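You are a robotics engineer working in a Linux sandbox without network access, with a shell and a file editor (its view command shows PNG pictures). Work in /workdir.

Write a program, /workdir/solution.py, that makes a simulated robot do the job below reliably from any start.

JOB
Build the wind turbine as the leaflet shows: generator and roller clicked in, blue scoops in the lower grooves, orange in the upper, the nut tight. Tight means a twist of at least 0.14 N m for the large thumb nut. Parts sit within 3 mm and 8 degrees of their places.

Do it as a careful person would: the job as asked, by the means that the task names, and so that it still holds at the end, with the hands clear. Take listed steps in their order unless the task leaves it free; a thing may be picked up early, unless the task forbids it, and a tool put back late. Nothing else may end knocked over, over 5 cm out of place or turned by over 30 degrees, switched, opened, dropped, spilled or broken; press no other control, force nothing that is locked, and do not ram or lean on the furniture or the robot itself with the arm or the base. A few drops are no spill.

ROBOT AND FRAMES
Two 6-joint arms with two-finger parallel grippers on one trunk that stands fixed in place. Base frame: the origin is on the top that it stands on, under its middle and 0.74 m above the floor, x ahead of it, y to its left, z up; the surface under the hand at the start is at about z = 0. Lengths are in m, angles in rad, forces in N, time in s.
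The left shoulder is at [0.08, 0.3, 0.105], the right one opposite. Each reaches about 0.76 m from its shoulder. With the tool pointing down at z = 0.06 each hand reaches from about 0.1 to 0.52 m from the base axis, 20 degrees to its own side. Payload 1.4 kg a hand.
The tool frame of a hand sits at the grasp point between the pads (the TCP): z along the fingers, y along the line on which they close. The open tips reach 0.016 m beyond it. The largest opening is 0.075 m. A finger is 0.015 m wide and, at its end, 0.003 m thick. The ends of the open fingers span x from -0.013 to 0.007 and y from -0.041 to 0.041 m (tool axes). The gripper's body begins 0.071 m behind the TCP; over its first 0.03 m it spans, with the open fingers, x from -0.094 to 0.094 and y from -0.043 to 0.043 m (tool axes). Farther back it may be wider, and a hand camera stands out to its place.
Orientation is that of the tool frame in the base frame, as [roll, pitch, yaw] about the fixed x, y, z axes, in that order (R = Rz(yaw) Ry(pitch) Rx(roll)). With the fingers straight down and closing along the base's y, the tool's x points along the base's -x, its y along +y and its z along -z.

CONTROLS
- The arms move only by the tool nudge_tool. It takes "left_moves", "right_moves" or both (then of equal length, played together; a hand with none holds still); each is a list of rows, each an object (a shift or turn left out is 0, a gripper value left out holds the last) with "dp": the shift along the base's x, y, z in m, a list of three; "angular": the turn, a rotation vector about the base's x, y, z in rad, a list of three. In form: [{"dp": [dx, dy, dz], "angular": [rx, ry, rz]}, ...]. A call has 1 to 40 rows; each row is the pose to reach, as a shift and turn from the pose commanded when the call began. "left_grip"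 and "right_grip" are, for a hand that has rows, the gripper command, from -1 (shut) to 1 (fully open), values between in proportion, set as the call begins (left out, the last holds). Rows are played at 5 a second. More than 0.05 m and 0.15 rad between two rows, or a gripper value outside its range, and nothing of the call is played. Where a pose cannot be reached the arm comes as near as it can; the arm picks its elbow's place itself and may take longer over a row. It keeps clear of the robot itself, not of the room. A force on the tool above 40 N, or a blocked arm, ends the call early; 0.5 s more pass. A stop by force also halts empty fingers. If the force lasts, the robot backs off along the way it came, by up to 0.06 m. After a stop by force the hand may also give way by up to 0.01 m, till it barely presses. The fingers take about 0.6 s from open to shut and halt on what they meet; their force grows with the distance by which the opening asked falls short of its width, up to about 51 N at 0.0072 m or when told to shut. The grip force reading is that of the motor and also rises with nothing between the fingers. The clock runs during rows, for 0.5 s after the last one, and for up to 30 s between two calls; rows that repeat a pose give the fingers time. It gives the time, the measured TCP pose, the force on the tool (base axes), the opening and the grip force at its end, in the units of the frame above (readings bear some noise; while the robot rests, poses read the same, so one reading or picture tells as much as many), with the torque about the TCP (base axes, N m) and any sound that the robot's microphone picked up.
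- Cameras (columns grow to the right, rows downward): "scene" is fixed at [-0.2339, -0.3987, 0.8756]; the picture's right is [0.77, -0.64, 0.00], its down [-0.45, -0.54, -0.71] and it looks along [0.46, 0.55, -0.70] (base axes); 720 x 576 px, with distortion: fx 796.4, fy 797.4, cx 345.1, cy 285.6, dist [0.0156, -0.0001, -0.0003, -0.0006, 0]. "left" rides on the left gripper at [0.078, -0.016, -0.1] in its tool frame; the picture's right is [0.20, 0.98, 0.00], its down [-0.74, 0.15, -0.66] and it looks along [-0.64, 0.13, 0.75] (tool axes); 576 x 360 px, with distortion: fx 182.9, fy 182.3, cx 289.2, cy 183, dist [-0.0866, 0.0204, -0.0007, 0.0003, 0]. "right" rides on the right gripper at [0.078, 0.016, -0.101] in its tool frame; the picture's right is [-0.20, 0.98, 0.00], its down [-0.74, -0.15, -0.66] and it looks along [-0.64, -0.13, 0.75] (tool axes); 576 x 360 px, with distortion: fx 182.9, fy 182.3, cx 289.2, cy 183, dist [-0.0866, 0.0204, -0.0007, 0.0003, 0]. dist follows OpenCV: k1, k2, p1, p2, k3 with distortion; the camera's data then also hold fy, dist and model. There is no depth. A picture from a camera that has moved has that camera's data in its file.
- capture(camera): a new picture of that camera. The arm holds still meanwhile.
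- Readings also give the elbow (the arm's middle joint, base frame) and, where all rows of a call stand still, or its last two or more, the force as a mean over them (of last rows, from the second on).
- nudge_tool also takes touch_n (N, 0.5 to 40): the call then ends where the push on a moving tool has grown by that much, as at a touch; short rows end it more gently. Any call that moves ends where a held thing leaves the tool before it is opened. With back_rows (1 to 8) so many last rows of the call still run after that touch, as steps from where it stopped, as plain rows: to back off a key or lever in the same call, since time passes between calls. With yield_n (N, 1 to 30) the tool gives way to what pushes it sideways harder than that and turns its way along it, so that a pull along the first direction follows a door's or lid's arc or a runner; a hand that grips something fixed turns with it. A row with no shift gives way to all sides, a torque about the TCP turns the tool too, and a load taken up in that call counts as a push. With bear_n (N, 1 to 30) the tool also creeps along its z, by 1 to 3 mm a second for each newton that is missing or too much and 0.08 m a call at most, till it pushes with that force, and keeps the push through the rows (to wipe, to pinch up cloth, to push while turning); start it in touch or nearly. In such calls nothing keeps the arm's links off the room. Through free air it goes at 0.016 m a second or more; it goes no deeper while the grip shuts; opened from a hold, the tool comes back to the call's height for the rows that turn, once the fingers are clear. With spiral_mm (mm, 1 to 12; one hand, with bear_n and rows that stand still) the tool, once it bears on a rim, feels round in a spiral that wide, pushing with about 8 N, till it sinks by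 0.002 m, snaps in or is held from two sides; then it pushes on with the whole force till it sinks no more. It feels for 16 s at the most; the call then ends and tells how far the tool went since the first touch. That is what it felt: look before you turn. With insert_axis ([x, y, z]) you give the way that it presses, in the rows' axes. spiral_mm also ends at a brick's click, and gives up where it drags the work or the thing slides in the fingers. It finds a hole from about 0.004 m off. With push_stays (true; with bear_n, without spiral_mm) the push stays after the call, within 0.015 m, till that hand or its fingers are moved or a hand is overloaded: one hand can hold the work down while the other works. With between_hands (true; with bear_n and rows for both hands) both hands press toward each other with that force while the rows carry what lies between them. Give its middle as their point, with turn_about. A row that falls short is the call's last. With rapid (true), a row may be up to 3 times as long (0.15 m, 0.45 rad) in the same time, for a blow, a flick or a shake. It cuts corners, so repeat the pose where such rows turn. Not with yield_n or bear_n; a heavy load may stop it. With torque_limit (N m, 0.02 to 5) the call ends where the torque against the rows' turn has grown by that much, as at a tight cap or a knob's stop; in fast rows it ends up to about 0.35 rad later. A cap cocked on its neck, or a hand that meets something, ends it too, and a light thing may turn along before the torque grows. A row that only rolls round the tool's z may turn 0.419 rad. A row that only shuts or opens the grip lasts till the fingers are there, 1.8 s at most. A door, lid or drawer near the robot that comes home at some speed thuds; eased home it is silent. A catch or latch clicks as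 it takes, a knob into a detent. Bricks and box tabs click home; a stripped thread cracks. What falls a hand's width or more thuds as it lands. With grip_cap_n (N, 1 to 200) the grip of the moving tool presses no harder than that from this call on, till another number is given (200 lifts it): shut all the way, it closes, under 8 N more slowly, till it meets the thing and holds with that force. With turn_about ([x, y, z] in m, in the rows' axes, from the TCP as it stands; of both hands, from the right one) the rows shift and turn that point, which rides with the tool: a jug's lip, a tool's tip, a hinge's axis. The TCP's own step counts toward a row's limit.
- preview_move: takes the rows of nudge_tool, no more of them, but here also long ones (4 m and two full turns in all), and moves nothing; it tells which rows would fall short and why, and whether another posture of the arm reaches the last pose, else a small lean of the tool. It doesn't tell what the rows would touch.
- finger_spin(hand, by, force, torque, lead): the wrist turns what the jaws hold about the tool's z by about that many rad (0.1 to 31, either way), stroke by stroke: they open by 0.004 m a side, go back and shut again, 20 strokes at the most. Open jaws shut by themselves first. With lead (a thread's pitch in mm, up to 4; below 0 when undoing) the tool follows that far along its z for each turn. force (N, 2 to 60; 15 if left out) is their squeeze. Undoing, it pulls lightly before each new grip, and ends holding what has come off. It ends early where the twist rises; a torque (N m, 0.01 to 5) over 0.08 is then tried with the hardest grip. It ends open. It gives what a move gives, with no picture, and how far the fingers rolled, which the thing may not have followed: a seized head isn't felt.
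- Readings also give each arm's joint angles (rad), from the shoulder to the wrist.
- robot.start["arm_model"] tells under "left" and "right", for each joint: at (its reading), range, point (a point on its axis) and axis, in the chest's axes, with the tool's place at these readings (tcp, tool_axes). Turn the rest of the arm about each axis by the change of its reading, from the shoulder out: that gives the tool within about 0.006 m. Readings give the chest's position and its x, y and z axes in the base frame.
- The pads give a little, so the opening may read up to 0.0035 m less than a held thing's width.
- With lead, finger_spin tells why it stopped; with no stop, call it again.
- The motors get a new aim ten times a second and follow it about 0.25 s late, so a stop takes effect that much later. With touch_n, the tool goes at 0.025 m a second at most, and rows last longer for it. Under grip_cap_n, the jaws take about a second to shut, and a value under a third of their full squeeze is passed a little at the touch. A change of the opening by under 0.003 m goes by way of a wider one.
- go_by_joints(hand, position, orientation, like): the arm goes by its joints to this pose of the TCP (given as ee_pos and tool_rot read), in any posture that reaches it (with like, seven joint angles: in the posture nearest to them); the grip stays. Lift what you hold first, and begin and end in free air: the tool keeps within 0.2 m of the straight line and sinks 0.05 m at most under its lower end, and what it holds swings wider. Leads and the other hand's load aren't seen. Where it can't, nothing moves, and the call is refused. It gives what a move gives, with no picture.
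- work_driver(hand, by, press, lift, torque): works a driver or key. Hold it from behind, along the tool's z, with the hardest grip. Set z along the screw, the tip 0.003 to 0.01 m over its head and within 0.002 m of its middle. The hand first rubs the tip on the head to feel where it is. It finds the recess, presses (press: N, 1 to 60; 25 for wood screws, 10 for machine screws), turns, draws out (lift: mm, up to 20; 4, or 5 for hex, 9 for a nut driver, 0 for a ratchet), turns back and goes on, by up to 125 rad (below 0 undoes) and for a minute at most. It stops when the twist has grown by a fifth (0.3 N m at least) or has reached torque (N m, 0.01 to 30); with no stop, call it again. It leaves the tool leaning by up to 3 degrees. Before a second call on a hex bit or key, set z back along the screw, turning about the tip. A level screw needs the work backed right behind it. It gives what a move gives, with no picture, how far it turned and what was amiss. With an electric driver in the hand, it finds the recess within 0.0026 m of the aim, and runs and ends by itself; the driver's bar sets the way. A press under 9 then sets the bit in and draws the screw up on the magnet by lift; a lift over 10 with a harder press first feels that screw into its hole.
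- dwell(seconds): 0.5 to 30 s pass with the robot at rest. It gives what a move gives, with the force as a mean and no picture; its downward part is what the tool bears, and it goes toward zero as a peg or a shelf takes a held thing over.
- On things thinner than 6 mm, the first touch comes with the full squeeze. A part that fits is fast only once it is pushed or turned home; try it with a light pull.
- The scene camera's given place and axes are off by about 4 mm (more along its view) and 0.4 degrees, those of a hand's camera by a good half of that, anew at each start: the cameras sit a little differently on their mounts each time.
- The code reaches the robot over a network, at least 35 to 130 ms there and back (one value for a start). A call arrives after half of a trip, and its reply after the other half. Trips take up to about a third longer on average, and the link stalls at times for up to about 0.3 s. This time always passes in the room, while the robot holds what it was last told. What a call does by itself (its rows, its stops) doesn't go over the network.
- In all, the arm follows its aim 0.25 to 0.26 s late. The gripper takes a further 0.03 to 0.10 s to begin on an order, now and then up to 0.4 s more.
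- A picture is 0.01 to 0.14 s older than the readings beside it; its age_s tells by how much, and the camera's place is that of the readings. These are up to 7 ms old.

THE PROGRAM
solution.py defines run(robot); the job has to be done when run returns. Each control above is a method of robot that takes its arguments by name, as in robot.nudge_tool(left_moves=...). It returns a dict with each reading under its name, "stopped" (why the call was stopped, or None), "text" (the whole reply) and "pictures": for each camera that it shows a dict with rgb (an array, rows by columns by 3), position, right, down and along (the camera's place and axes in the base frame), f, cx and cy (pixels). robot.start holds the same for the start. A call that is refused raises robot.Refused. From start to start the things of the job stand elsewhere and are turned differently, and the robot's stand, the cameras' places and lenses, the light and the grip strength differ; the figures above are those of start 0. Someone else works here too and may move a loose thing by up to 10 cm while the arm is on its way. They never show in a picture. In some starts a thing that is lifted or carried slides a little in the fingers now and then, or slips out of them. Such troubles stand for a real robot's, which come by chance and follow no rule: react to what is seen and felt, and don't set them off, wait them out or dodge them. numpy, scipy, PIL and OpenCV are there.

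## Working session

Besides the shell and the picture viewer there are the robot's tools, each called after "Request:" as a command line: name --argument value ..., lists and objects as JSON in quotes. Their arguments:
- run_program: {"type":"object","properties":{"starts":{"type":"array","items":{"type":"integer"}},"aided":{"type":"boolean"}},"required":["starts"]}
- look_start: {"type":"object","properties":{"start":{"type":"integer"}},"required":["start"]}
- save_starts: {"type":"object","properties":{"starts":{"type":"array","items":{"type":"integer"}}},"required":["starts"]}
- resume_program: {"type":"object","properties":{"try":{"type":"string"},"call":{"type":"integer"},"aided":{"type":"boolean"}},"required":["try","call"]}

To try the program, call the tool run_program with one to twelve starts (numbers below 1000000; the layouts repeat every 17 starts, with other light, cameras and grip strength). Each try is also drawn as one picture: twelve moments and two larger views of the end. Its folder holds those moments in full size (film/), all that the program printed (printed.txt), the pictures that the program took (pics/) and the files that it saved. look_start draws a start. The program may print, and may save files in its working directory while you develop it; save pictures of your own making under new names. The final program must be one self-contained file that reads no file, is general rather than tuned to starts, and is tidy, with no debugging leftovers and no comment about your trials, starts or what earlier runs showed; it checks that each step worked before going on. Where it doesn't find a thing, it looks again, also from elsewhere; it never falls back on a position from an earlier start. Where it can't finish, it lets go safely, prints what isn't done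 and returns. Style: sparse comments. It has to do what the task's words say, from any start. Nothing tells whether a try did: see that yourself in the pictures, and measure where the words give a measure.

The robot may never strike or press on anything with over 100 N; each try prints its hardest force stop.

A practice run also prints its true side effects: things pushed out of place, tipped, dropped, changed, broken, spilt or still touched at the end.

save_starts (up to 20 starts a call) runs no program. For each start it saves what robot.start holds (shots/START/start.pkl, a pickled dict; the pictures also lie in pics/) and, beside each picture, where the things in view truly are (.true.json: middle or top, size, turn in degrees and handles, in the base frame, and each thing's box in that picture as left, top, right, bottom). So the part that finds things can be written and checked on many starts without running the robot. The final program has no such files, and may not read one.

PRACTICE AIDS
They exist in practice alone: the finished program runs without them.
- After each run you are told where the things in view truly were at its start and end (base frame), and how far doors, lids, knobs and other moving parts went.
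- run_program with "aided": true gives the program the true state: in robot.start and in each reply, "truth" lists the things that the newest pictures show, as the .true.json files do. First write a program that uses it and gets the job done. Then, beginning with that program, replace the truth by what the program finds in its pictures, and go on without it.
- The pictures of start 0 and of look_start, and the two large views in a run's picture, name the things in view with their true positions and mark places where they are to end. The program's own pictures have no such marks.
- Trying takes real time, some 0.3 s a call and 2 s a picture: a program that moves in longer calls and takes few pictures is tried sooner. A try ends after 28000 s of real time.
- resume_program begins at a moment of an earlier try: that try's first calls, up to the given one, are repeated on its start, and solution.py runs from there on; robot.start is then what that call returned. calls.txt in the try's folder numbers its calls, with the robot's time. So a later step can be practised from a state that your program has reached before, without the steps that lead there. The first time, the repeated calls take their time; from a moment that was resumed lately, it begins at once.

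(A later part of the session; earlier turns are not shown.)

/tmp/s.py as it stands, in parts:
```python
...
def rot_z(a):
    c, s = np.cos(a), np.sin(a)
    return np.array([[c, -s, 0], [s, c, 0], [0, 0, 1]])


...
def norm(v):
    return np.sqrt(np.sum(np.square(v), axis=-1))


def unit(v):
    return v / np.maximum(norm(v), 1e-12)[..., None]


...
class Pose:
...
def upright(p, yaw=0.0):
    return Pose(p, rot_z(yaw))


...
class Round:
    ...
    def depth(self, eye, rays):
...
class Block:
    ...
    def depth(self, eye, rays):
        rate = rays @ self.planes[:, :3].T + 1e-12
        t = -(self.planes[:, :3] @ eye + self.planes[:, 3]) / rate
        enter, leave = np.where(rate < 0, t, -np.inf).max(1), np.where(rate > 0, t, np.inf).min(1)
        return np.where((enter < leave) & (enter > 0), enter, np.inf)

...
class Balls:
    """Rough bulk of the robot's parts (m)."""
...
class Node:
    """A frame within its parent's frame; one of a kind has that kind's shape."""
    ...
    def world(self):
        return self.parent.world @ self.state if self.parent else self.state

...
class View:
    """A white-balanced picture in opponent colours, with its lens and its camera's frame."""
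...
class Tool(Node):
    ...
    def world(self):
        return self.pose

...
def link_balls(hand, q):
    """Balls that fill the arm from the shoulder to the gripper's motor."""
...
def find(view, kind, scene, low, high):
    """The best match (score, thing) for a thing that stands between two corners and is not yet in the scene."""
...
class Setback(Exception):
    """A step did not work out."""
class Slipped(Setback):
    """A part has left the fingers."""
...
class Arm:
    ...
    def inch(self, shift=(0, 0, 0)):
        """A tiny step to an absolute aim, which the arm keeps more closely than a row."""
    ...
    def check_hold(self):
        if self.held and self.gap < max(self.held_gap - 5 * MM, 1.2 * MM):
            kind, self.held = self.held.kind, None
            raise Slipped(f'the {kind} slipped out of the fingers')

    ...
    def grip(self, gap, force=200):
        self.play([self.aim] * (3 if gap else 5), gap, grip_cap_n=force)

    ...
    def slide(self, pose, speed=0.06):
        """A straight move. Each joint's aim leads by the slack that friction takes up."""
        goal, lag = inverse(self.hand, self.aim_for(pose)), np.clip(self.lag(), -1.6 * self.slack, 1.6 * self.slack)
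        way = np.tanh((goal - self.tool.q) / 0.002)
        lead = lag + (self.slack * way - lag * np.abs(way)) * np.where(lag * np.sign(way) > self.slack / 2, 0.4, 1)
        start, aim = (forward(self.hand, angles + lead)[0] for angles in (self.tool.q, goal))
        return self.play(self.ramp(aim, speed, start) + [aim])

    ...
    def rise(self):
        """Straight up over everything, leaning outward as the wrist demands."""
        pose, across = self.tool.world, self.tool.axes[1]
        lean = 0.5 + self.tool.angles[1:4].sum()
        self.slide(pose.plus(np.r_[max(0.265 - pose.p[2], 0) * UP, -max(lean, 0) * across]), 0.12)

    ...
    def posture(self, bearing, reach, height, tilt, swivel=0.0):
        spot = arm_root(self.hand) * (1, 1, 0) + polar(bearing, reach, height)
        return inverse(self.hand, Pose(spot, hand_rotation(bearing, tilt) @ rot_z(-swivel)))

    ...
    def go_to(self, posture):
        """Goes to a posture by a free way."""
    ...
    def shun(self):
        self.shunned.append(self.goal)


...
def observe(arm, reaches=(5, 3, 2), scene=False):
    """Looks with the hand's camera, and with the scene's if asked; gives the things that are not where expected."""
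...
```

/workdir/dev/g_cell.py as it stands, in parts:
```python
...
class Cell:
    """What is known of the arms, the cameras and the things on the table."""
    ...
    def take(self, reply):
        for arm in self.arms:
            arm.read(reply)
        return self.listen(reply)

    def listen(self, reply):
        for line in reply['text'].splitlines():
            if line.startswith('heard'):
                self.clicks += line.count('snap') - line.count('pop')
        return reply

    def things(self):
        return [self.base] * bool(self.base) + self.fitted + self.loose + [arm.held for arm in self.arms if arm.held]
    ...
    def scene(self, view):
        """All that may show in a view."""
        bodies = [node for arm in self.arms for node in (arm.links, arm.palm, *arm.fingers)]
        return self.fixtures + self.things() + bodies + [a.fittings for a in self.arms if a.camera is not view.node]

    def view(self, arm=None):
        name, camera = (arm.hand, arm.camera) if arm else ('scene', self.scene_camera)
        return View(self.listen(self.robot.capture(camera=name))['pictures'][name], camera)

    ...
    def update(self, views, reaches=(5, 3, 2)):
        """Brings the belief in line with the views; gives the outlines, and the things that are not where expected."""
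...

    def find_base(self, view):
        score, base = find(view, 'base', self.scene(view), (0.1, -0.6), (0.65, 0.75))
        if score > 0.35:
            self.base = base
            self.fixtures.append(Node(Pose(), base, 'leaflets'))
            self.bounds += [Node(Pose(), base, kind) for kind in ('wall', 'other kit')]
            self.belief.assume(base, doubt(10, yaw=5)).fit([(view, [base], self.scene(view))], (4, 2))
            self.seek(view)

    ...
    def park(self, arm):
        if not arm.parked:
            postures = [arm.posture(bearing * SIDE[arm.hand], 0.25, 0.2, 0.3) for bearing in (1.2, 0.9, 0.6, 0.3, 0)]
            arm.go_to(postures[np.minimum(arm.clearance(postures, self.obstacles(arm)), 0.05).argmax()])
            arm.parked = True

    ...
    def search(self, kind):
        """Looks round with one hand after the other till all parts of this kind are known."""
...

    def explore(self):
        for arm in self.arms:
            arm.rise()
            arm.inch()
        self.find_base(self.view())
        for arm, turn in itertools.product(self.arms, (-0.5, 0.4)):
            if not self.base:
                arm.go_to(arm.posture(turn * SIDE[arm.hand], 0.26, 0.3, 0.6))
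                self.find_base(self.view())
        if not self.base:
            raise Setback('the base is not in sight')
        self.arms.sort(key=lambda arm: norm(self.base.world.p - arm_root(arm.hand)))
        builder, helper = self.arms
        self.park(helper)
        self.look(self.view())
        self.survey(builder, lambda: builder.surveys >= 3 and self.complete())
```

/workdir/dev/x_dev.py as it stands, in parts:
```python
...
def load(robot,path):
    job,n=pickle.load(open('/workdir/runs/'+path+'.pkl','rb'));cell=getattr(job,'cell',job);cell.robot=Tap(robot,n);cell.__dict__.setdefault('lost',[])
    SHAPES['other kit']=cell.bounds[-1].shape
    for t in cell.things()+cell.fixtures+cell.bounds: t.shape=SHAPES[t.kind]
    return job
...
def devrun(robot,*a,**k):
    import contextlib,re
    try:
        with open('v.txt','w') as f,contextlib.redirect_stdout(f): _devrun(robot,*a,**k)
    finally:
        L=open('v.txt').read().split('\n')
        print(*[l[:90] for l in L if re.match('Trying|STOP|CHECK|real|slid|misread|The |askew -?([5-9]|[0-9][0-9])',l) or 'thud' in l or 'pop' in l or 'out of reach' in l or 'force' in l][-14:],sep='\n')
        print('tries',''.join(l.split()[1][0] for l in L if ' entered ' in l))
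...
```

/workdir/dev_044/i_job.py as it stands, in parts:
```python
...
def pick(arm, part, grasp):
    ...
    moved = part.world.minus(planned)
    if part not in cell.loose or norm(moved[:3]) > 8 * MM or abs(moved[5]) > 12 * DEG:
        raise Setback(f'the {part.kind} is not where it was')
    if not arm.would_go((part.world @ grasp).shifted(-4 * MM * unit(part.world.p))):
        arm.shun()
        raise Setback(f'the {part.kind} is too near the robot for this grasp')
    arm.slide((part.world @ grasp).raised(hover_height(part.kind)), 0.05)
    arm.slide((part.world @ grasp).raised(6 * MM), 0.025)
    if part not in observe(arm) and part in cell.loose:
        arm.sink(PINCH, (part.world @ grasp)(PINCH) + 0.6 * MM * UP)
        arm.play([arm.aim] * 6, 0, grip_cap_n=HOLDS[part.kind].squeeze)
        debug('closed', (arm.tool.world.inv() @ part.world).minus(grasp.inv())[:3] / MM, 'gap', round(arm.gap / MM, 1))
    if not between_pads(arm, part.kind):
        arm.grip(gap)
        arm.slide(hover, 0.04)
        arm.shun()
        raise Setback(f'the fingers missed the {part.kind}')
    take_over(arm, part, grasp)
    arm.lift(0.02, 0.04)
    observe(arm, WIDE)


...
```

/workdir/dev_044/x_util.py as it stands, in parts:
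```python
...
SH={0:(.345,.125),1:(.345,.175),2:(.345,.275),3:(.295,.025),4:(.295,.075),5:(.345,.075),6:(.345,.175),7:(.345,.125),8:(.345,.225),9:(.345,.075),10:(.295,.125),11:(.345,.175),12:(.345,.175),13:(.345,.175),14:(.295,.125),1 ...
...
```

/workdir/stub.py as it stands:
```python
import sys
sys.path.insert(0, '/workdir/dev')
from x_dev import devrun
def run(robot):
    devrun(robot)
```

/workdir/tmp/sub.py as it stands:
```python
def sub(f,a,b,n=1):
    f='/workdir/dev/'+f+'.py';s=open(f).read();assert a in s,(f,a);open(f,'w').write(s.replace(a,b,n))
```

```bash
cd /workdir && cat > tmp/t60.py <<'E'
import sys;sys.path.insert(0,'/workdir/dev')
from x_dev import *
import glob,re
d={}
for f in glob.glob('shots/*/start.pkl'): d[int(f.split('/')[1])]=pickle.load(open(f,'rb'))
for f in glob.glob('runs/04[1-4]*/start.pkl'):
    n,s=pickle.load(open(f,'rb'))
    if n==0: d[int(re.search(r'start(\d+)',f).group(1))]=s
class R: pass
if __name__=='__main__':
  for n in sorted(d,key=lambda n:d[n]['pictures']['scene']['position'][1]):
    r=R();r.start=d[n];cell=Cell(r);v=View(d[n]['pictures']['scene'],cell.scene_camera)
    s,b=find(v,'base',cell.scene(v),(.1,-.6),(.65,.75))
    bp=np.r_[SH[n%17],0];eye=cell.scene_camera.world.p
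    g=np.array([(x,y,0) for x in np.arange(.1,.5,.02) for y in bp[1]+np.arange(-.3,.3,.02)]);gb=bp+np.array([(x,y,z) for x in (-.04,0,.04) for y in (-.07,0,.05) for z in (0,.08,.16)])
    arm=cell.arms[1];out=[]
    for c in ((-1.2,.25,.2,.3),(-.6,.25,.2,.3),(-1.2,.34,.2,.3),(-.6,.34,.2,.3),(0,.34,.2,.3),(-1.2,.4,.2,.3)):
        B=Balls(*link_balls('right',arm.posture(*c)))
        out.append('/'.join(f'{100*np.isfinite(B.depth(eye,unit(x-eye))).mean():2.0f}' for x in (g,gb)))
    print(n,f'{s:.2f}',b and int(norm(b.world.p-bp)*1e3),'|',*out,flush=True)
E
python3 tmp/t60.py 2>&1 | paste - - 
```

```text
123 0.73 17 | 26/67 27/63 24/22 23/15 23/22 22/ 7	9 0.89 9 | 44/56 36/52 33/30 27/37 26/56 22/ 0
107 0.94 24 | 38/59 34/59 22/ 0 20/ 0 22/ 7  8/ 0	3 0.79 6 | 22/ 7 26/ 7 12/ 0 20/ 0 22/ 0  4/ 0
33 0.58 8 | 14/ 0 11/ 0  0/ 0  0/ 0  8/ 0  0/ 0	121 0.80 8 | 72/74 69/67 22/ 4 20/ 0 24/ 7  1/ 0
84 0.58 11 |  6/ 0  4/ 0  0/ 0  0/ 0  2/ 0  0/ 0	50 0.66 20 | 10/ 0  7/ 0  0/ 0  0/ 0  2/ 0  0/ 0
122 0.85 5 | 41/52 42/41 23/ 0 31/ 7 31/22  8/ 0	17 0.91 9 | 42/33 41/30 13/ 0 14/ 0 20/ 0  0/ 0
1 0.81 3 |  5/ 0  3/ 0  0/ 0  0/ 0  2/ 0  0/ 0	8 0.83 17 |  8/ 0  7/ 0  0/ 0  3/ 0 16/ 0  0/ 0
125 0.80 18 | 25/ 4 28/ 0  4/ 0 10/ 0 18/ 0  0/ 0	120 0.91 6 | 17/ 0 17/ 0  2/ 0  6/ 0 17/ 0  0/ 0
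117 0.73 6 |  2/ 0  2/ 0  0/ 0  0/ 0  0/ 0  0/ 0	104 0.89 6 | 11/ 0 12/ 0  0/ 0  0/ 0  0/ 0  0/ 0
26 0.90 3 | 20/ 0 20/ 0  3/ 0  6/ 0 11/ 0  0/ 0	11 0.77 7 | 15/ 0 15/ 0  0/ 0  0/ 0  2/ 0  0/ 0
110 0.81 9 |  1/ 0  0/ 0  0/ 0  0/ 0  2/ 0  0/ 0	6 0.85 3 |  6/ 0  5/ 0  0/ 0  1/ 0  9/ 0  0/ 0
131 0.87 11 | 20/ 0 19/ 0  0/ 0  3/ 0  8/ 0  0/ 0	19 0.90 5 | 11/ 0 10/ 0  0/ 0  0/ 0  1/ 0  0/ 0
115 0.87 10 | 10/ 0  8/ 0  0/ 0  0/ 0  7/ 0  0/ 0	28 0.71 19 | 18/ 0 16/ 0  0/ 0  2/ 0  6/ 0  0/ 0
21 0.85 3 | 29/ 4 28/ 0  4/ 0  6/ 0 13/ 0  0/ 0	10 0.81 12 | 12/ 0 12/ 0  0/ 0  2/ 0  9/ 0  0/ 0
126 0.90 2 | 22/ 0 21/ 0  1/ 0  2/ 0  6/ 0  0/ 0	25 0.80 8 |  7/ 0  7/ 0  0/ 0  0/ 0  0/ 0  0/ 0
113 0.82 11 | 14/ 0 12/ 0  0/ 0  0/ 0  4/ 0  0/ 0	67 0.76 16 |  0/ 0  0/ 0  0/ 0  0/ 0  0/ 0  0/ 0
132 0.91 5 |  4/ 0  3/ 0  0/ 0  0/ 0  2/ 0  0/ 0	14 0.77 4 | 12/ 0 12/ 0  0/ 0  0/ 0  2/ 0  0/ 0
130 0.80 13 |  8/ 0  6/ 0  0/ 0  0/ 0  4/ 0  0/ 0	133 0.84 12 | 10/ 0  9/ 0  0/ 0  1/ 0  8/ 0  0/ 0
24 0.90 6 | 18/ 0 17/ 0  0/ 0  1/ 0  4/ 0  0/ 0	29 0.87 6 |  6/ 0  5/ 0  0/ 0  0/ 0  3/ 0  0/ 0
12 0.87 13 | 11/ 0  9/ 0  0/ 0  0/ 0  2/ 0  0/ 0	0 0.87 8 | 13/ 0 11/ 0  0/ 0  0/ 0  4/ 0  0/ 0
30 0.91 9 |  3/ 0  2/ 0  0/ 0  0/ 0  0/ 0  0/ 0	31 0.80 3 |  6/ 0  4/ 0  0/ 0  0/ 0  4/ 0  0/ 0
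134 0.88 2 |  0/ 0  0/ 0  0/ 0  0/ 0  0/ 0  0/ 0	23 0.86 2 |  4/ 0  2/ 0  0/ 0  0/ 0  0/ 0  0/ 0
18 0.91 15 |  7/ 0  5/ 0  0/ 0  0/ 0  0/ 0  0/ 0	27 0.81 9 |  6/ 0  4/ 0  0/ 0  0/ 0  3/ 0  0/ 0
129 0.84 10 |  5/ 0  3/ 0  0/ 0  0/ 0  2/ 0  0/ 0	124 0.84 5 |  8/ 0  6/ 0  0/ 0  0/ 0  7/ 0  0/ 0
7 0.76 10 |  3/ 0  2/ 0  0/ 0  0/ 0  1/ 0  0/ 0	119 0.83 6 |  3/ 0  2/ 0  0/ 0  0/ 0  0/ 0  0/ 0
13 0.84 8 |  0/ 0  0/ 0  0/ 0  0/ 0  0/ 0  0/ 0	16 0.80 9 |  0/ 0  0/ 0  0/ 0  0/ 0  0/ 0  0/ 0
135 0.66 2 |  0/ 0  0/ 0  0/ 0  0/ 0  0/ 0  0/ 0	5 0.81 5 |  5/ 0  3/ 0  0/ 0  0/ 0  2/ 0  0/ 0
22 0.84 1 |  4/ 0  2/ 0  0/ 0  0/ 0  1/ 0  0/ 0	127 0.78 5 |  0/ 0  0/ 0  0/ 0  0/ 0  0/ 0  0/ 0
105 0.68 11 |  0/ 0  0/ 0  0/ 0  0/ 0  0/ 0  0/ 0	20 0.76 17 |  0/ 0  0/ 0  0/ 0  0/ 0  0/ 0  0/ 0
4 0.81 4 |  0/ 0  0/ 0  0/ 0  0/ 0  0/ 0  0/ 0	15 0.70 11 |  0/ 0  0/ 0  0/ 0  0/ 0  0/ 0  0/ 0
128 0.67 5 |  0/ 0  0/ 0  0/ 0  0/ 0  0/ 0  0/ 0	32 0.91 3 |  0/ 0  0/ 0  0/ 0  0/ 0  0/ 0  0/ 0
2 0.01 256 |  0/ 0  0/ 0  0/ 0  0/ 0  0/ 0  0/ 0	
```

```bash
cd /workdir && ls runs/044_start135/pics | grep right | head; python3 - <<'E'
import cv2,numpy as np,glob
a=cv2.imread('runs/043_start123/pics/000_scene.png')
b=cv2.imread('runs/044_start135/pics/000_right.png')[::-1,::-1]
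c=cv2.imread('shots/33/pics/000_scene.png');c=cv2.resize(c,(270,216),interpolation=cv2.INTER_AREA)
o=np.zeros((576,720+576,3),np.uint8);o[:,:720]=a;o[:360,720:]=b;o[360:,720:990]=c
cv2.imwrite('tmp/a.png',o)
E
```

```text
000_right.json
000_right.png
```

View /workdir/tmp/a.png

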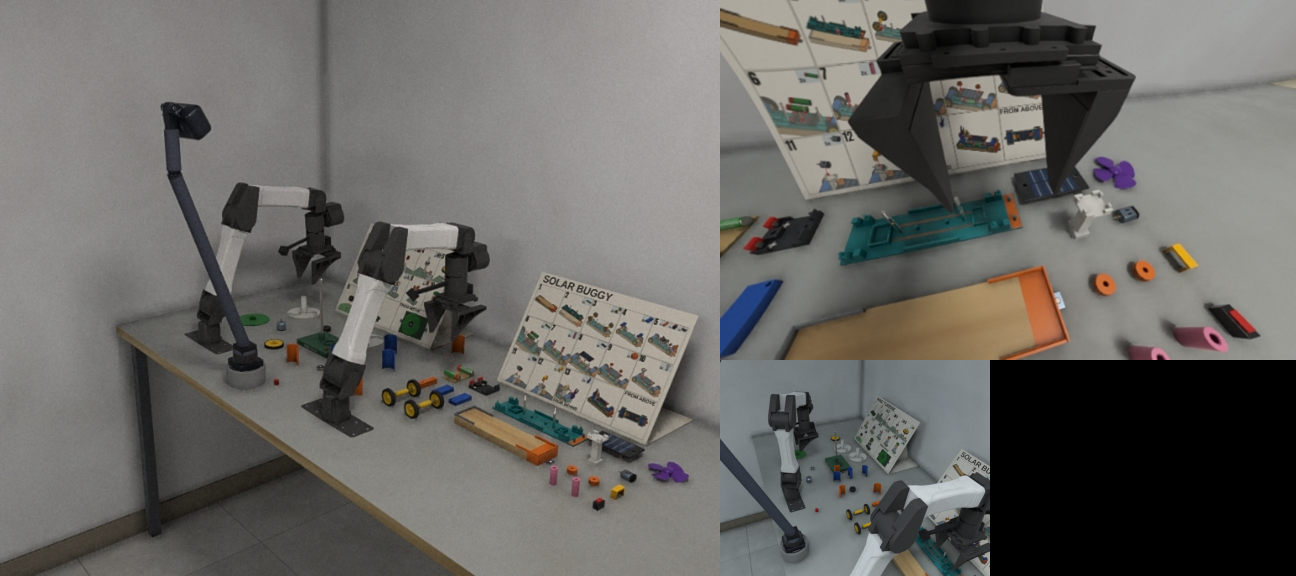

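```bash
cd /workdir && cat > tmp/t61.py <<'E'
import sys;sys.path.insert(0,'/workdir/tmp')
from t60 import *
for n in sorted(d)[::2]:
    r=R();r.start=d[n];cell=Cell(r);v=View(d[n]['pictures']['left'],cell.arms[0].camera)
    s,b=find(v,'base',cell.scene(v),(.1,-.6),(.65,.75));bp=np.r_[SH[n%17],0]
    v=View(d[n]['pictures']['right'],cell.arms[1].camera)
    s2,b2=find(v,'base',cell.scene(v),(.1,-.6),(.65,.75))
    print(n,f'{s:.2f}',b and int(norm(b.world.p-bp)*1e3),f'r {s2:.2f}',b2 and int(norm(b2.world.p-bp)*1e3),end=' | ',flush=True)
E
python3 tmp/t61.py; echo; grep -v "sink\|twist" runs/044_start129/v.txt | grep -n -B3 -A3 "Trying" | cut -c1-150 | head -70
```

```text
0 0.24 4 r 0.01 253 | 2 0.27 4 r 0.01 692 | 4 0.00 194 r 0.03 288 | 6 0.22 20 r 0.02 286 | 8 0.13 5 r 0.02 292 | 10 0.01 302 r 0.01 242 | 12 0.12 6 r 0.02 257 | 14 0.01 272 r 0.01 263 | 16 0.67 9 r 0.00 685 | 18 0.10 22 r 0.02 718 | 20 0.00 290 r 0.02 263 | 22 0.02 288 r 0.02 275 | 24 0.09 11 r 0.02 287 | 26 0.02 274 r 0.01 297 | 28 0.09 24 r 0.01 281 | 30 0.09 25 r 0.02 298 | 32 0.10 29 r 0.00 650 | 50 0.50 10 r 0.00 None | 84 0.80 5 r 0.00 None | 105 0.00 292 r 0.02 258 | 110 0.25 7 r 0.00 308 | 115 0.13 17 r 0.02 299 | 119 0.13 17 r 0.01 256 | 121 0.18 5 r 0.00 686 | 123 0.00 193 r 0.02 287 | 125 0.20 20 r 0.01 292 | 127 0.08 8 r 0.00 701 | 129 0.01 303 r 0.01 238 | 131 0.08 7 r 0.01 701 | 133 0.01 298 r 0.01 257 | 135 0.84 5 r 0.00 None | 
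39-SAVED s2 at call 123 t160.4
40-plan bearing 3.1 left [37. 75.] tilt 35 arc -24 spot None
41-  [128 t168.4] left hand would fall short: row 1 (row 1: the arm would meet the robot's body; short by 0.014 m and 0.0 rad; no clear posture reache
42:Trying again: the bearing is too near the robot for this grasp.
43-plan bearing 6.0 left [37. 73.] tilt 45 arc -48 spot None
44-  [133 t177.6] every row is in reach
45-  [136 t180.9] look (122, 255) 0.4s ODD bearing(-5.6 -0 0)
46:Trying again: the fingers missed the bearing.
47-plan bearing 7.6 left [37. 74.] tilt 40 arc -12 spot None
48-  [139 t189.1] left hand out of reach, approached as far as the arm can: row 12 (row 12: the arm would meet the robot's body; short by 0.001 m and 
49-  [143 t190.3] left hand would fall short: row 1 (row 1: the arm would meet the robot's body; short by 0.017 m and 0.489 rad; no clear posture reac
50:Trying again: the bearing is too near the robot for this grasp.
51-plan bearing 10.7 left [37. 75.] tilt 45 arc -48 spot None
52-  [148 t198.1] every row is in reach
53-closed [ 0.64 -0.38 -0.48] gap 21.1
```

```bash
cd /workdir && cat tmp/mont.py tmp/tr.py; ls runs/044_start129/v01[2-5]*; python3 tmp/mont.py 044_start129 127 132 136 147 151; python3 tmp/tr.py 044_start129 bearing 120 160
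```

```text
import sys,glob
from PIL import Image,ImageDraw
run=sorted(glob.glob(f'/workdir/runs/{sys.argv[1]}*'))[0];ns=sys.argv[2:];C=min(len(ns),3)
have=[int(f[-10:-6]) for f in glob.glob(run+'/v*_h.jpg')];S=420
o=Image.new('RGB',(S*C,S*((len(ns)+2)//3)))
for k,n in enumerate(ns):
    n=min(have,key=lambda h:abs(h-int(n)))
    a=Image.open(f'{run}/v{n:04d}_h.jpg');o.paste(a.crop((390,260,770,640)).resize((S,S),Image.LANCZOS),(k%3*S,k//3*S));ImageDraw.Draw(o).text((k%3*S+4,k//3*S+4),str(n),fill='yellow')
o.save('/workdir/tmp/a.png')
"""python3 tmp/tr.py run name n0 n1: truth of the named things above the table"""
import pickle,sys,numpy as np
run,names,a,b=sys.argv[1],sys.argv[2].split(','),int(sys.argv[3]),int(sys.argv[4])
f=open('/workdir/runs/'+run+'/log.pkl','rb')
while f.peek(1):
    n,name,k,r=pickle.load(f)
    if a<=n<=b and name!='capture':
        g=[t for t in r.get('truth') or [] if any(x in t['name'] for x in names) and (t['centre'][2]>.04 or np.linalg.norm(np.subtract(t['centre'],r['left_ee_pos']))<.06)]
        print(n,name[:2],*(np.array(r['left_ee_pos'])*1e3).round(1),'F',*r['left_contact_force'],round(r['left_finger_gap']*1e3,1),*[f"| {t['name'][-5:]} {' '.join(str(round(v*1e3)) for v in t['centre'])} y{t['yaw']:.0f} t{t['tilt']}" for t in g])
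runs/044_start129/v0123_h.jpg
runs/044_start129/v0123_s.jpg
runs/044_start129/v0127_h.jpg
runs/044_start129/v0127_s.jpg
runs/044_start129/v0132_h.jpg
runs/044_start129/v0132_s.jpg
runs/044_start129/v0136_h.jpg
runs/044_start129/v0142_h.jpg
runs/044_start129/v0142_s.jpg
runs/044_start129/v0147_h.jpg
runs/044_start129/v0147_s.jpg
runs/044_start129/v0151_h.jpg
runs/044_start129/v0159_h.jpg
120 nu 292.6 91.5 58.8 F 1.2 -2.0 2.2 21.9
121 nu 292.5 92.3 80.6 F 0.5 0.1 -3.0 21.9
124 nu 43.7 84.5 89.2 F 2.4 -2.6 2.8 21.9
125 nu 44.0 83.6 89.0 F 0.1 3.9 -3.2 38.1Traceback (most recent call last):
  File "/workdir/tmp/tr.py", line 8, in <module>
    g=[t for t in r.get('truth') or [] if any(x in t['name'] for x in names) and (t['centre'][2]>.04 or np.linalg.norm(np.subtract(t['centre'],r['left_ee_pos']))<.06)]
                                                                                                                                               ~^^^^^^^^^^^^^^^
KeyError: 'left_ee_pos'
```

View /workdir/tmp/a.png

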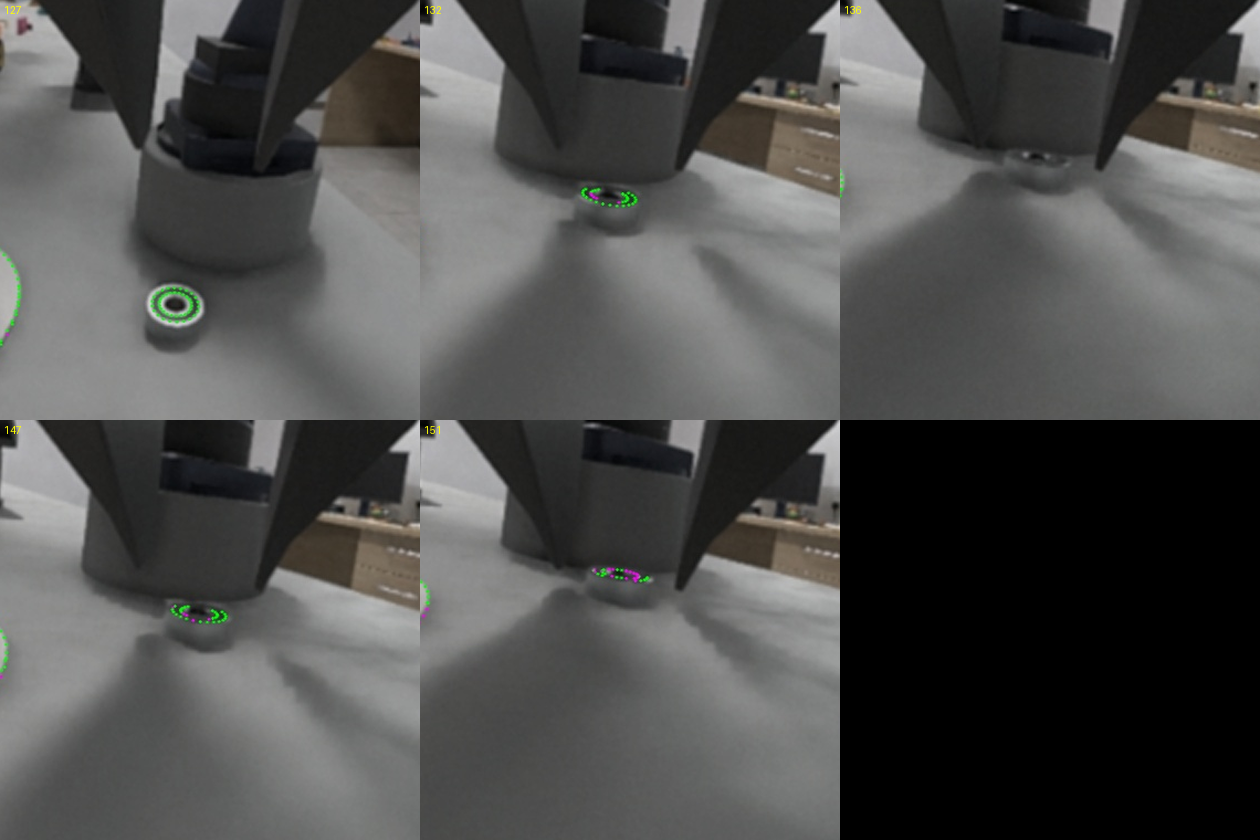

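```bash
cd /workdir && cat > tmp/e.py <<'E'
from sub import sub
sub('g_cell','''            postures = [arm.posture(bearing * SIDE[arm.hand], 0.25, 0.2, 0.3) for bearing in (1.2, 0.9, 0.6, 0.3, 0)]
''','''            places = ((1.2, 0.37), (1.2, 0.25), (0.9, 0.25), (0.6, 0.25), (0.3, 0.25), (0, 0.25))
            postures = [arm.posture(bearing * SIDE[arm.hand], reach, 0.2, 0.3) for bearing, reach in places]
''')
sub('g_cell','''        score, base = find(view, 'base', self.scene(view), (0.1, -0.6), (0.65, 0.75))
        if score > 0.35:
''','''        score, base = find(view, 'base', self.scene(view), (0.1, -0.6), (0.65, 0.75))
        if score > least_score:
''')
sub('g_cell','def find_base(self, view):','def find_base(self, view, least_score=0.35):')
sub('g_cell','''        for arm in self.arms:
            arm.rise()
            arm.inch()
        self.find_base(self.view())
        for arm, turn in itertools.product(self.arms, (-0.5, 0.4)):
            if not self.base:
                arm.go_to(arm.posture(turn * SIDE[arm.hand], 0.26, 0.3, 0.6))
                self.find_base(self.view())
        if not self.base:
            raise Setback('the base is not in sight')
''','''        if not self.base:
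            self.find_base(self.view(), 0.6)
        for arm in self.arms:
            arm.rise()
            arm.inch()
        views = self.views_from_above()
        while not self.base:
            self.find_base(next(views))
''')
sub('g_cell','''    def explore(self):
''','''    def views_from_above(self):
        """Views for finding the base, with the arms in one high posture after another."""
        left, right = self.arms
        yield self.view()
        for arm, bearing, reach in ((right, -1.2, 0.37), (left, -0.5, 0.26), (left, 0.4, 0.26), (right, 0.5, 0.26)):
            arm.go_to(arm.posture(bearing, reach, 0.28, 0.6))
            yield self.view()
            yield self.view(arm)
        raise Setback('the base is not in sight')

    def explore(self):
''')
sub('i_job','''    if part not in observe(arm) and part in cell.loose:
''','''    # From this low, the bearing's seal is seen too flatly to tell whether it is still there.
    if part not in cell.update([cell.view(arm)])[1] or part.kind == 'bearing':
''')
sub('i_job','''        arm.slide(hover, 0.04)
        arm.shun()
''','''        arm.slide(hover, 0.04)
        observe(arm, WIDE, scene=True)
        arm.shun()
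''')
sub('i_job','tries=6','tries=10')
E
PYTHONPATH=tmp python3 tmp/e.py; grep -l "slipped" runs/0*/v.txt runs/0*/printed.txt | cut -d/ -f2 | sort -u | while read r; do echo $r $(cat runs/$r/v.txt 2>/dev/null || cat runs/$r/printed.txt | grep slipped ) | grep -o "^[^ ]* \|the [a-z]* slipped\|thud" | tr '\n' ' '; echo; done; ls runs | wc -l
```

```text
035_start5  the plate slipped 
037_start15  the generator slipped 
037_start31  thud the wheel slipped 
042_start113  the blue slipped 
043_start113  the plate slipped 
044_start132  the generator slipped 
104
```

```bash
cd /workdir && for r in 035_start5 037_start15 037_start31 043_start113 044_start132; do echo == $r; (cat runs/$r/v.txt 2>/dev/null || cat runs/$r/printed.txt) | grep -v "sink\|twist" | grep -B3 -A4 "slipped" | cut -c1-140; done; cat runs/042_start113/printed.txt | head -5; ls runs/044_start132/ | head -40 | tr '\n' ' '
```

```text
== 035_start5
plan plate 2.0 left [466.  76.] tilt 42 arc -75 spot None
closed [ 0.05 -0.43 -0.66] gap 16.4
  [210 t264.4] stopped in row 4 (left hand): the held thing left the tool; the commanded pose is now the measured one
Trying again: the plate slipped out of the fingers.
plan plate 2.0 left [481. 216.] tilt 42 arc -60 spot None
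  [214] found plate [467.  75.] (5.8 2.6 0 -0.5)
closed [ 0.4  -0.44 -0.47] gap 16.1
[229] plate lined off -0.4 0 146.5 | err -0.3 -0 -0.5 | foot 204 tilt 1 (0.3) | F 2.9 -3.3 3.3
== 037_start15
SAVED s0 at call 16 t39.5
plan generator 2.3 left [158. 338.] tilt 0 arc -36 spot None
closed [0.1  0.42 0.22] gap 26.7
Trying again: the generator slipped out of the fingers.
  [32] found generator [160. 343.] (-3 4.6 -0.5)
plan generator 2.2 left [160. 343.] tilt 0 arc -24 spot None
closed [-0.6  -0.19  0.14] gap 26.7
[52] generator lined off -0.8 0.7 11.8 | err 0.4 -0.3 0.3 | foot 27 tilt 1 (0.2) | F 0.3 -1.3 1.9
== 037_start31
plan wheel 1.6 left [240. 244.] tilt 45 arc 36 spot None
closed [ 1.06 -0.7   0.91] gap 55.1
  [146 t203.0] heard: thud | stopped in row 13 (left hand): the held thing left the tool; the commanded pose is now the measured one
Trying again: the wheel slipped out of the fingers.
  [148] found wheel [272. 240.] (0.3 -0.5 -0.5)
plan wheel 1.5 left [272. 240.] tilt 45 arc 48 spot None
closed [ 0.46 -1.13 -0.49] gap 54.8
  [162 t220.6] look (459, 563) 0.9s ODD generator(-0.2 -1 0.2) plate(-0.2 -1.3 0 -0.1)
== 043_start113
closed [ 0.92 -0.13 -0.31] gap 16.3
  [408 t501.9] look (368, 459) 0.4s ODD plate(-8.9 3.3 -1.3 0.7)
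  [409 t506.3] stopped in row 9 (left hand): the held thing left the tool; the commanded pose is now the measured one
Trying again: the plate slipped out of the fingers.
  [411] found plate [300. 328.] (-11.3 2.7 0 -0.4)
plan plate 1.8 left [300. 328.] tilt 37 arc 0 spot None
  [416 t511.5] every row is in reach
  [419 t516.3] look (346, 409) 0.8s ODD plate(-8.9 3.3 -1.3 0.5)
== 044_start132
plan generator 1.9 left [224. 132.] tilt 0 arc -132 spot None
  [22 t40.4] every row is in reach
closed [ 0.91 -0.13  0.07] gap 26.7
Trying again: the generator slipped out of the fingers.
  [33] found generator [227. 130.] (3.6 1.8 -0.5)
plan generator 1.9 left [227. 130.] tilt 0 arc -132 spot None
  [37 t57.9] look (1223, 1295) 4.0s ODD generator(-40.4 10.9 3.5 tilt 140/0.0)
  [38 t57.9] every row is in reach
Trying again: the bearing did not go in.
Trying again: the blue slipped out of the fingers.
calls.txt film film.png log.pkl pics printed.txt solution.py start.pkl state_end.pkl state_s0.pkl v.txt v0007_s.jpg v0009_s.jpg v0010_h.jpg v0012_s.jpg v0013_h.jpg v0015_s.jpg v0016_h.jpg v0021_h.jpg v0021_s.jpg v0025_h.jpg v0033_h.jpg v0033_s.jpg v0037_h.jpg v0037_s.jpg v0041_h.jpg v0048_h.jpg v0048_s.jpg v0052_h.jpg v0059_h.jpg v0059_s.jpg v0063_h.jpg v0070_h.jpg v0070_s.jpg v0074_h.jpg v0082_h.jpg v0082_s.jpg v0086_h.jpg 
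```

```bash
cd /workdir && python3 - <<'E'
import pickle,numpy as np
f=open('runs/044_start132/log.pkl','rb')
while f.peek(1):
    n,name,k,r=pickle.load(f)
    if 25<=n<=42 and name!='preview_move':
        g=[t for t in r.get('truth') or [] if 'gener' in t['name']]
        s=[f"| {' '.join(str(round(v*1e3)) for v in t['centre'])} y{t['yaw']:.0f} t{t['tilt']}" for t in g]
        if name=='capture': print(n,'cap',k,*s)
        else: print(n,name[:2],r['time'],len(k.get('left_moves',[])),k.get('left_grip'),k.get('grip_cap_n'),*(np.array(r['left_ee_pos'])*1e3).round(1),'F',*r['left_contact_force'],round(r['left_finger_gap']*1e3,1),r['left_grip_force'],r['stopped'],*s)
E
python3 tmp/mont.py 044_start132 25 33 37
```

```text
25 cap {'camera': 'left'} | 221 129 18 y176 t0
26 go 46.4 0 None None 222.0 137.9 32.9 F -3.9 2.4 -0.1 43.9 0.1 None | 221 129 18 y176 t0
27 go 47.2 0 None None 222.8 137.5 31.9 F -3.8 3.2 -0.9 43.9 0.0 None | 221 129 18 y176 t0
28 go 47.9 0 None None 223.5 136.6 30.7 F -2.9 2.0 0.7 43.9 0.0 None | 221 129 18 y176 t0
29 go 48.7 0 None None 223.2 137.1 29.6 F 0.4 -0.5 1.3 43.9 0.1 None | 221 129 18 y176 t0
30 nu 51.3 6 -1.0 40 223.9 136.9 29.4 F -2.4 3.5 1.8 26.7 36.8 None | 221 129 18 y176 t0
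31 nu 53.3 4 None None 224.1 137.1 50.7 F 0.4 -0.3 0.1 1.6 54.8 None | 223 128 18 y174 t0
32 cap {'camera': 'left'} | 223 128 18 y174 t0
33 cap {'camera': 'scene'} | 223 128 18 y174 t0
34 nu 56.5 9 None None 227.7 134.0 113.4 F -1.0 0.1 -3.7 1.6 34.0 None | 226 124 81 y175 t0
35 nu 57.9 3 0.17333333333333334 200 227.5 134.4 113.9 F -0.6 -2.0 -2.8 44.4 0.1 None | 267 119 14 y-11 t140
36 cap {'camera': 'left'} | 267 119 14 y-11 t140
37 cap {'camera': 'scene'} | 267 119 14 y-11 t140
39 nu 61.4 6 None None 224.8 135.6 62.9 F -0.7 0.0 1.4 44.4 0.0 None | 267 119 14 y-11 t140
40 nu 63.3 7 None None 224.0 136.1 35.1 F 0.0 -0.8 2.4 44.4 0.1 None | 267 119 14 y-11 t140
41 cap {'camera': 'left'} | 267 119 14 y-11 t140
42 nu 65.2 3 0.17333333333333334 200 224.5 136.1 34.7 F -0.4 -0.2 2.4 44.4 0.0 None | 267 119 14 y-11 t140
```

View /workdir/tmp/a.png

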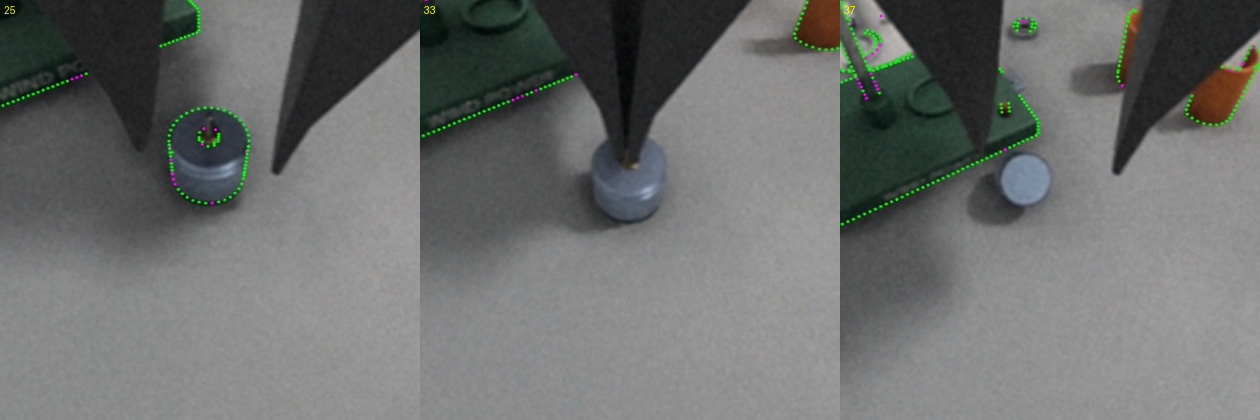

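```bash
cd /workdir && cat > tmp/e.py <<'E'
from sub import sub
sub('f_arm','''    def check_hold(self):
        if self.held and self.gap < max(self.held_gap - 5 * MM, 1.2 * MM):
            kind, self.held = self.held.kind, None
            raise Slipped(f'the {kind} slipped out of the fingers')
''','''    def check_hold(self):
        """After a slip the fingers open on the spot, as they may have shut on a thinner end of the part."""
        if self.held and self.gap < max(self.held_gap - 5 * MM, 1.2 * MM):
            part, self.held = self.held, None
            self.cell.lost.append(Node(on_table(part.world), None, part.kind))
            self.grip(self.held_gap + 8 * MM)
            raise Slipped(f'the {part.kind} slipped out of the fingers')
''')
sub('a_core','''    return Pose(p, rot_z(yaw))
''','''    return Pose(p, rot_z(yaw))


def on_table(pose):
    return upright(pose.p * (1, 1, 0), pose.yaw)
''')
sub('i_job','upright(part.world.p * (1, 1, 0), part.world.yaw), None, None','on_table(part.world), None, None')
E
PYTHONPATH=tmp python3 tmp/e.py; cat > solution.py <<'E'
import sys
sys.path.insert(0, '/workdir/dev')
from x_dev import *
_f=Cell.find_base
def fb(self,view,*a):
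    if view.node is self.scene_camera: return
    s,b=find(view, 'base', self.scene(view), (0.1, -0.6), (0.65, 0.75));print('The base score',s,b and b.world.p)
    _f(self,view,*a)
Cell.find_base=fb
def run(robot):
    devrun(robot,upto=2)
E
```

```text
(no output)
```

Request:
run_program --starts '[121,122]' --aided true

```text
start 121: the program ran to its end; ended at 162 s after 114 calls; force stops 0; side effects: none; picture: runs/045_start121/film.png
truly, at the start (base frame, m): ball bearing middle [0.453, 0.048, 0.004], turned -138.0 degrees; drive wheel middle [0.301, 0.447, 0.007], turned 47.0 degrees; rotor plate middle [0.43, 0.562, 0.028], turned 43.0 degrees; blue scoop middle [0.215, 0.33, 0.026], turned -89.0 degrees; blue scoop middle [0.299, 0.136, 0.026], turned -77.0 degrees; blue scoop middle [0.243, 0.107, 0.026], turned 19.0 degrees; rotor plate middle [0.447, 0.313, 0.028], turned 71.0 degrees; orange scoop middle [0.186, 0.186, 0.026], turned -130.0 degrees; orange scoop middle [0.356, 0.008, 0.026], turned 7.0 degrees; orange scoop middle [0.225, -0.073, 0.026], turned -73.0 degrees; rotor disc middle [0.148, 0.512, 0.007], turned -154.0 degrees; generator middle [0.386, 0.423, 0.018], turned 70.0 degrees; drive roller middle [0.235, 0.19, 0.006], turned -129.0 degrees; large thumb nut middle [0.392, 0.088, 0.008], turned -149.0 degrees; axle keeper middle [0.395, -0.22, 0.005], turned -90.0 degrees; buggy chassis middle [0.455, -0.41, 0.028], turned -90.0 degrees
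truly, at the end (base frame, m): ball bearing middle [0.453, 0.048, 0.004], turned -138.0 degrees; drive wheel middle [0.301, 0.447, 0.007], turned 47.0 degrees; rotor plate middle [0.43, 0.562, 0.028], turned 43.0 degrees; blue scoop middle [0.215, 0.33, 0.026], turned -89.0 degrees; blue scoop middle [0.299, 0.136, 0.026], turned -77.0 degrees; blue scoop middle [0.243, 0.107, 0.026], turned 19.0 degrees; rotor plate middle [0.447, 0.313, 0.028], turned 71.0 degrees; orange scoop middle [0.186, 0.186, 0.026], turned -130.0 degrees; orange scoop middle [0.356, 0.008, 0.026], turned 7.0 degrees; orange scoop middle [0.225, -0.073, 0.026], turned -73.0 degrees; rotor disc middle [0.148, 0.512, 0.007], turned -154.0 degrees; generator middle [0.345, 0.24, 0.034], turned 10.0 degrees; drive roller middle [0.345, 0.24, 0.048], turned -169.0 degrees; large thumb nut middle [0.392, 0.088, 0.008], turned -149.0 degrees; roof panel middle [0.485, -0.588, 0.014], turned -90.0 degrees; buggy chassis middle [0.455, -0.41, 0.028], turned -90.0 degrees
The base score 0.0 None
The base score 0.4302744203405929 [0.35 0.28 0.  ]
real 119 clicks 2
tries gr

start 122: the program ran to its end; ended at 257 s after 170 calls; force stops 0; side effects: none; picture: runs/045_start122/film.png
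truly, at the start (base frame, m): ball bearing middle [0.404, -0.166, 0.004], turned -41.0 degrees; drive wheel middle [0.229, 0.172, 0.007], turned 137.0 degrees; rotor plate middle [0.365, 0.173, 0.028], turned 131.0 degrees; blue scoop middle [0.087, 0.132, 0.026], turned 87.0 degrees; blue scoop middle [0.163, -0.138, 0.026], turned 25.0 degrees; blue scoop middle [0.256, -0.133, 0.026], turned -145.0 degrees; rotor plate middle [0.429, 0.001, 0.028], turned 94.0 degrees; orange scoop middle [0.375, -0.102, 0.026], turned -122.0 degrees; orange scoop middle [0.094, -0.032, 0.026], turned -33.0 degrees; orange scoop middle [0.38, -0.264, 0.026], turned -168.0 degrees; rotor disc middle [0.247, 0.341, 0.007], turned 22.0 degrees; generator middle [0.484, -0.263, 0.018], turned 86.0 degrees; drive roller middle [0.155, -0.065, 0.006], turned 120.0 degrees; large thumb nut middle [0.32, -0.121, 0.008], turned 35.0 degrees; solar battery middle [0.421, -0.368, 0.011], turned 90.0 degrees; bumper middle [0.345, -0.355, 0.007], turned -90.0 degrees
truly, at the end (base frame, m): ball bearing middle [0.404, -0.166, 0.004], turned -41.0 degrees; drive wheel middle [0.229, 0.172, 0.007], turned 137.0 degrees; rotor plate middle [0.365, 0.173, 0.028], turned 131.0 degrees; blue scoop middle [0.087, 0.132, 0.026], turned 87.0 degrees; blue scoop middle [0.163, -0.138, 0.026], turned 25.0 degrees; blue scoop middle [0.256, -0.133, 0.026], turned -145.0 degrees; rotor plate middle [0.429, 0.001, 0.028], turned 94.0 degrees; orange scoop middle [0.375, -0.102, 0.026], turned -122.0 degrees; orange scoop middle [0.094, -0.032, 0.026], turned -33.0 degrees; orange scoop middle [0.38, -0.264, 0.026], turned -168.0 degrees; rotor disc middle [0.247, 0.341, 0.007], turned 22.0 degrees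; generator middle [0.295, -0.01, 0.034], turned -129.0 degrees; drive roller middle [0.295, -0.01, 0.048], turned 136.0 degrees; large thumb nut middle [0.32, -0.121, 0.008], turned 35.0 degrees; wheel axle middle [0.235, -0.46, 0.022], turned -90.0 degrees; buggy chassis middle [0.405, -0.66, 0.028], turned -90.0 degrees
The base score 0.0 None
The base score 0.3433618842761312 [ 0.29  0.03 -0.  ]
The base score 0.0 None
The base score 0.4280418871477485 [ 0.28  0.01 -0.  ]
Trying again: the fingers missed the generator.
Trying again: the fingers missed the generator.
real 177 clicks 2
tries gr
```

```bash
cd /workdir && cp stub.py solution.py; grep -v "found" runs/045_start122/v.txt | cut -c1-170 | head -32; sed -i "s/if a<=n<=b and name!='capture'/if a<=n<=b and name not in ('capture','preview_move')/; s/'left_/H+'_/g; s/^f=open/import os;H=os.environ.get('H','left')\nf=open/" tmp/tr.py
```

```text
The base score 0.0 None
The base score 0.3433618842761312 [ 0.29  0.03 -0.  ]
The base score 0.0 None
The base score 0.4280418871477485 [ 0.28  0.01 -0.  ]
  [20 t33.0] look (0, 0) 0.1s ODD baseNone orange(-16.2 -5.4 -0 -0.5) generator(-20.9 -0.9 -0.5)
  [22 t41.3] look (651, 660) 0.4s ODD baseNone orange(-16.2 -5.4 -0 -0.5) generator(-20.9 -0.9 -0.5)
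  [25 t46.8] look (973, 1007) 0.6s ODD generator(-11 -2.2 -0.5)
  [26 t46.8] look (768, 866) 0.6s ODD orange(-4.3 -2.2 -0 -1) generator(-11.1 -2.1 -0.5)
  [28 t51.1] look (971, 1008) 0.5s ODD generator(-11.1 -2.1 -0.5)
SAVED s0 at call 29 t51.1
plan generator 9.9 right [ 473. -265.] tilt 35 arc 72 spot [176. -19.   0.]
plan generator 9.9 right [ 483. -266.] tilt 35 arc 72 spot [176. -19.   0.]
  [42 t74.8] every row is in reach
  [45 t79.9] look (0, 0) 0.4s ODD orange(0.2 -2.6 -0 0) generator(-0.1 -2.9 -0.5)
  [49 t83.3] look (692, 800) 0.9s ODD orange(0.2 -2.6 -0 0)
Trying again: the fingers missed the generator.
plan generator 10.2 right [ 484. -266.] tilt 20 arc -24 spot [176. -19.   0.]
  [54 t92.8] every row is in reach
  [57 t98.1] look (451, 619) 0.6s ODD orange(0.1 -2.6 -0 0.1) generator(-1.2 -2.9 -0.5)
Trying again: the fingers missed the generator.
plan generator 10.4 right [ 483. -266.] tilt 20 arc -156 spot [176. -19.   0.]
  [66 t113.5] every row is in reach
  [69 t118.4] look (54, 71) 0.3s ODD orange(-0.1 -2.5 -0 0.9)
   sink 1.7 2.1 1.4 -0.1
closed [ 0.84 -0.81  1.03] gap 26.5
   sink -0.6 -0.3 0.7 3.5 7.5
plan generator 2.0 left [177. -19.] tilt 0 arc 60 spot None
  [96 t165.4] every row is in reach
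  [99 t171.1] look (556, 625) 0.5s ODD blue(-1.6 -3.2 0 0.2)
   sink 0.6 1.0 1.2 1.7 1.7
closed [ 0.51 -0.76 -0.79] gap 26.8
  [107 t179.7] look (624, 712) 1.0s ODD blue(-1.6 -3.2 0 0.2)
```

```bash
cd /workdir && python3 - <<'E'
import cv2,numpy as np
ims=[cv2.resize(cv2.imread(f'runs/045_start122/v{n:04d}_h.jpg'),None,fx=.6,fy=.6,interpolation=cv2.INTER_AREA) for n in (41,45,53,57)]
cv2.imwrite('tmp/a.png',np.vstack([np.hstack(ims[:2]),np.hstack(ims[2:])]))
E
```

```text
(no output)
```

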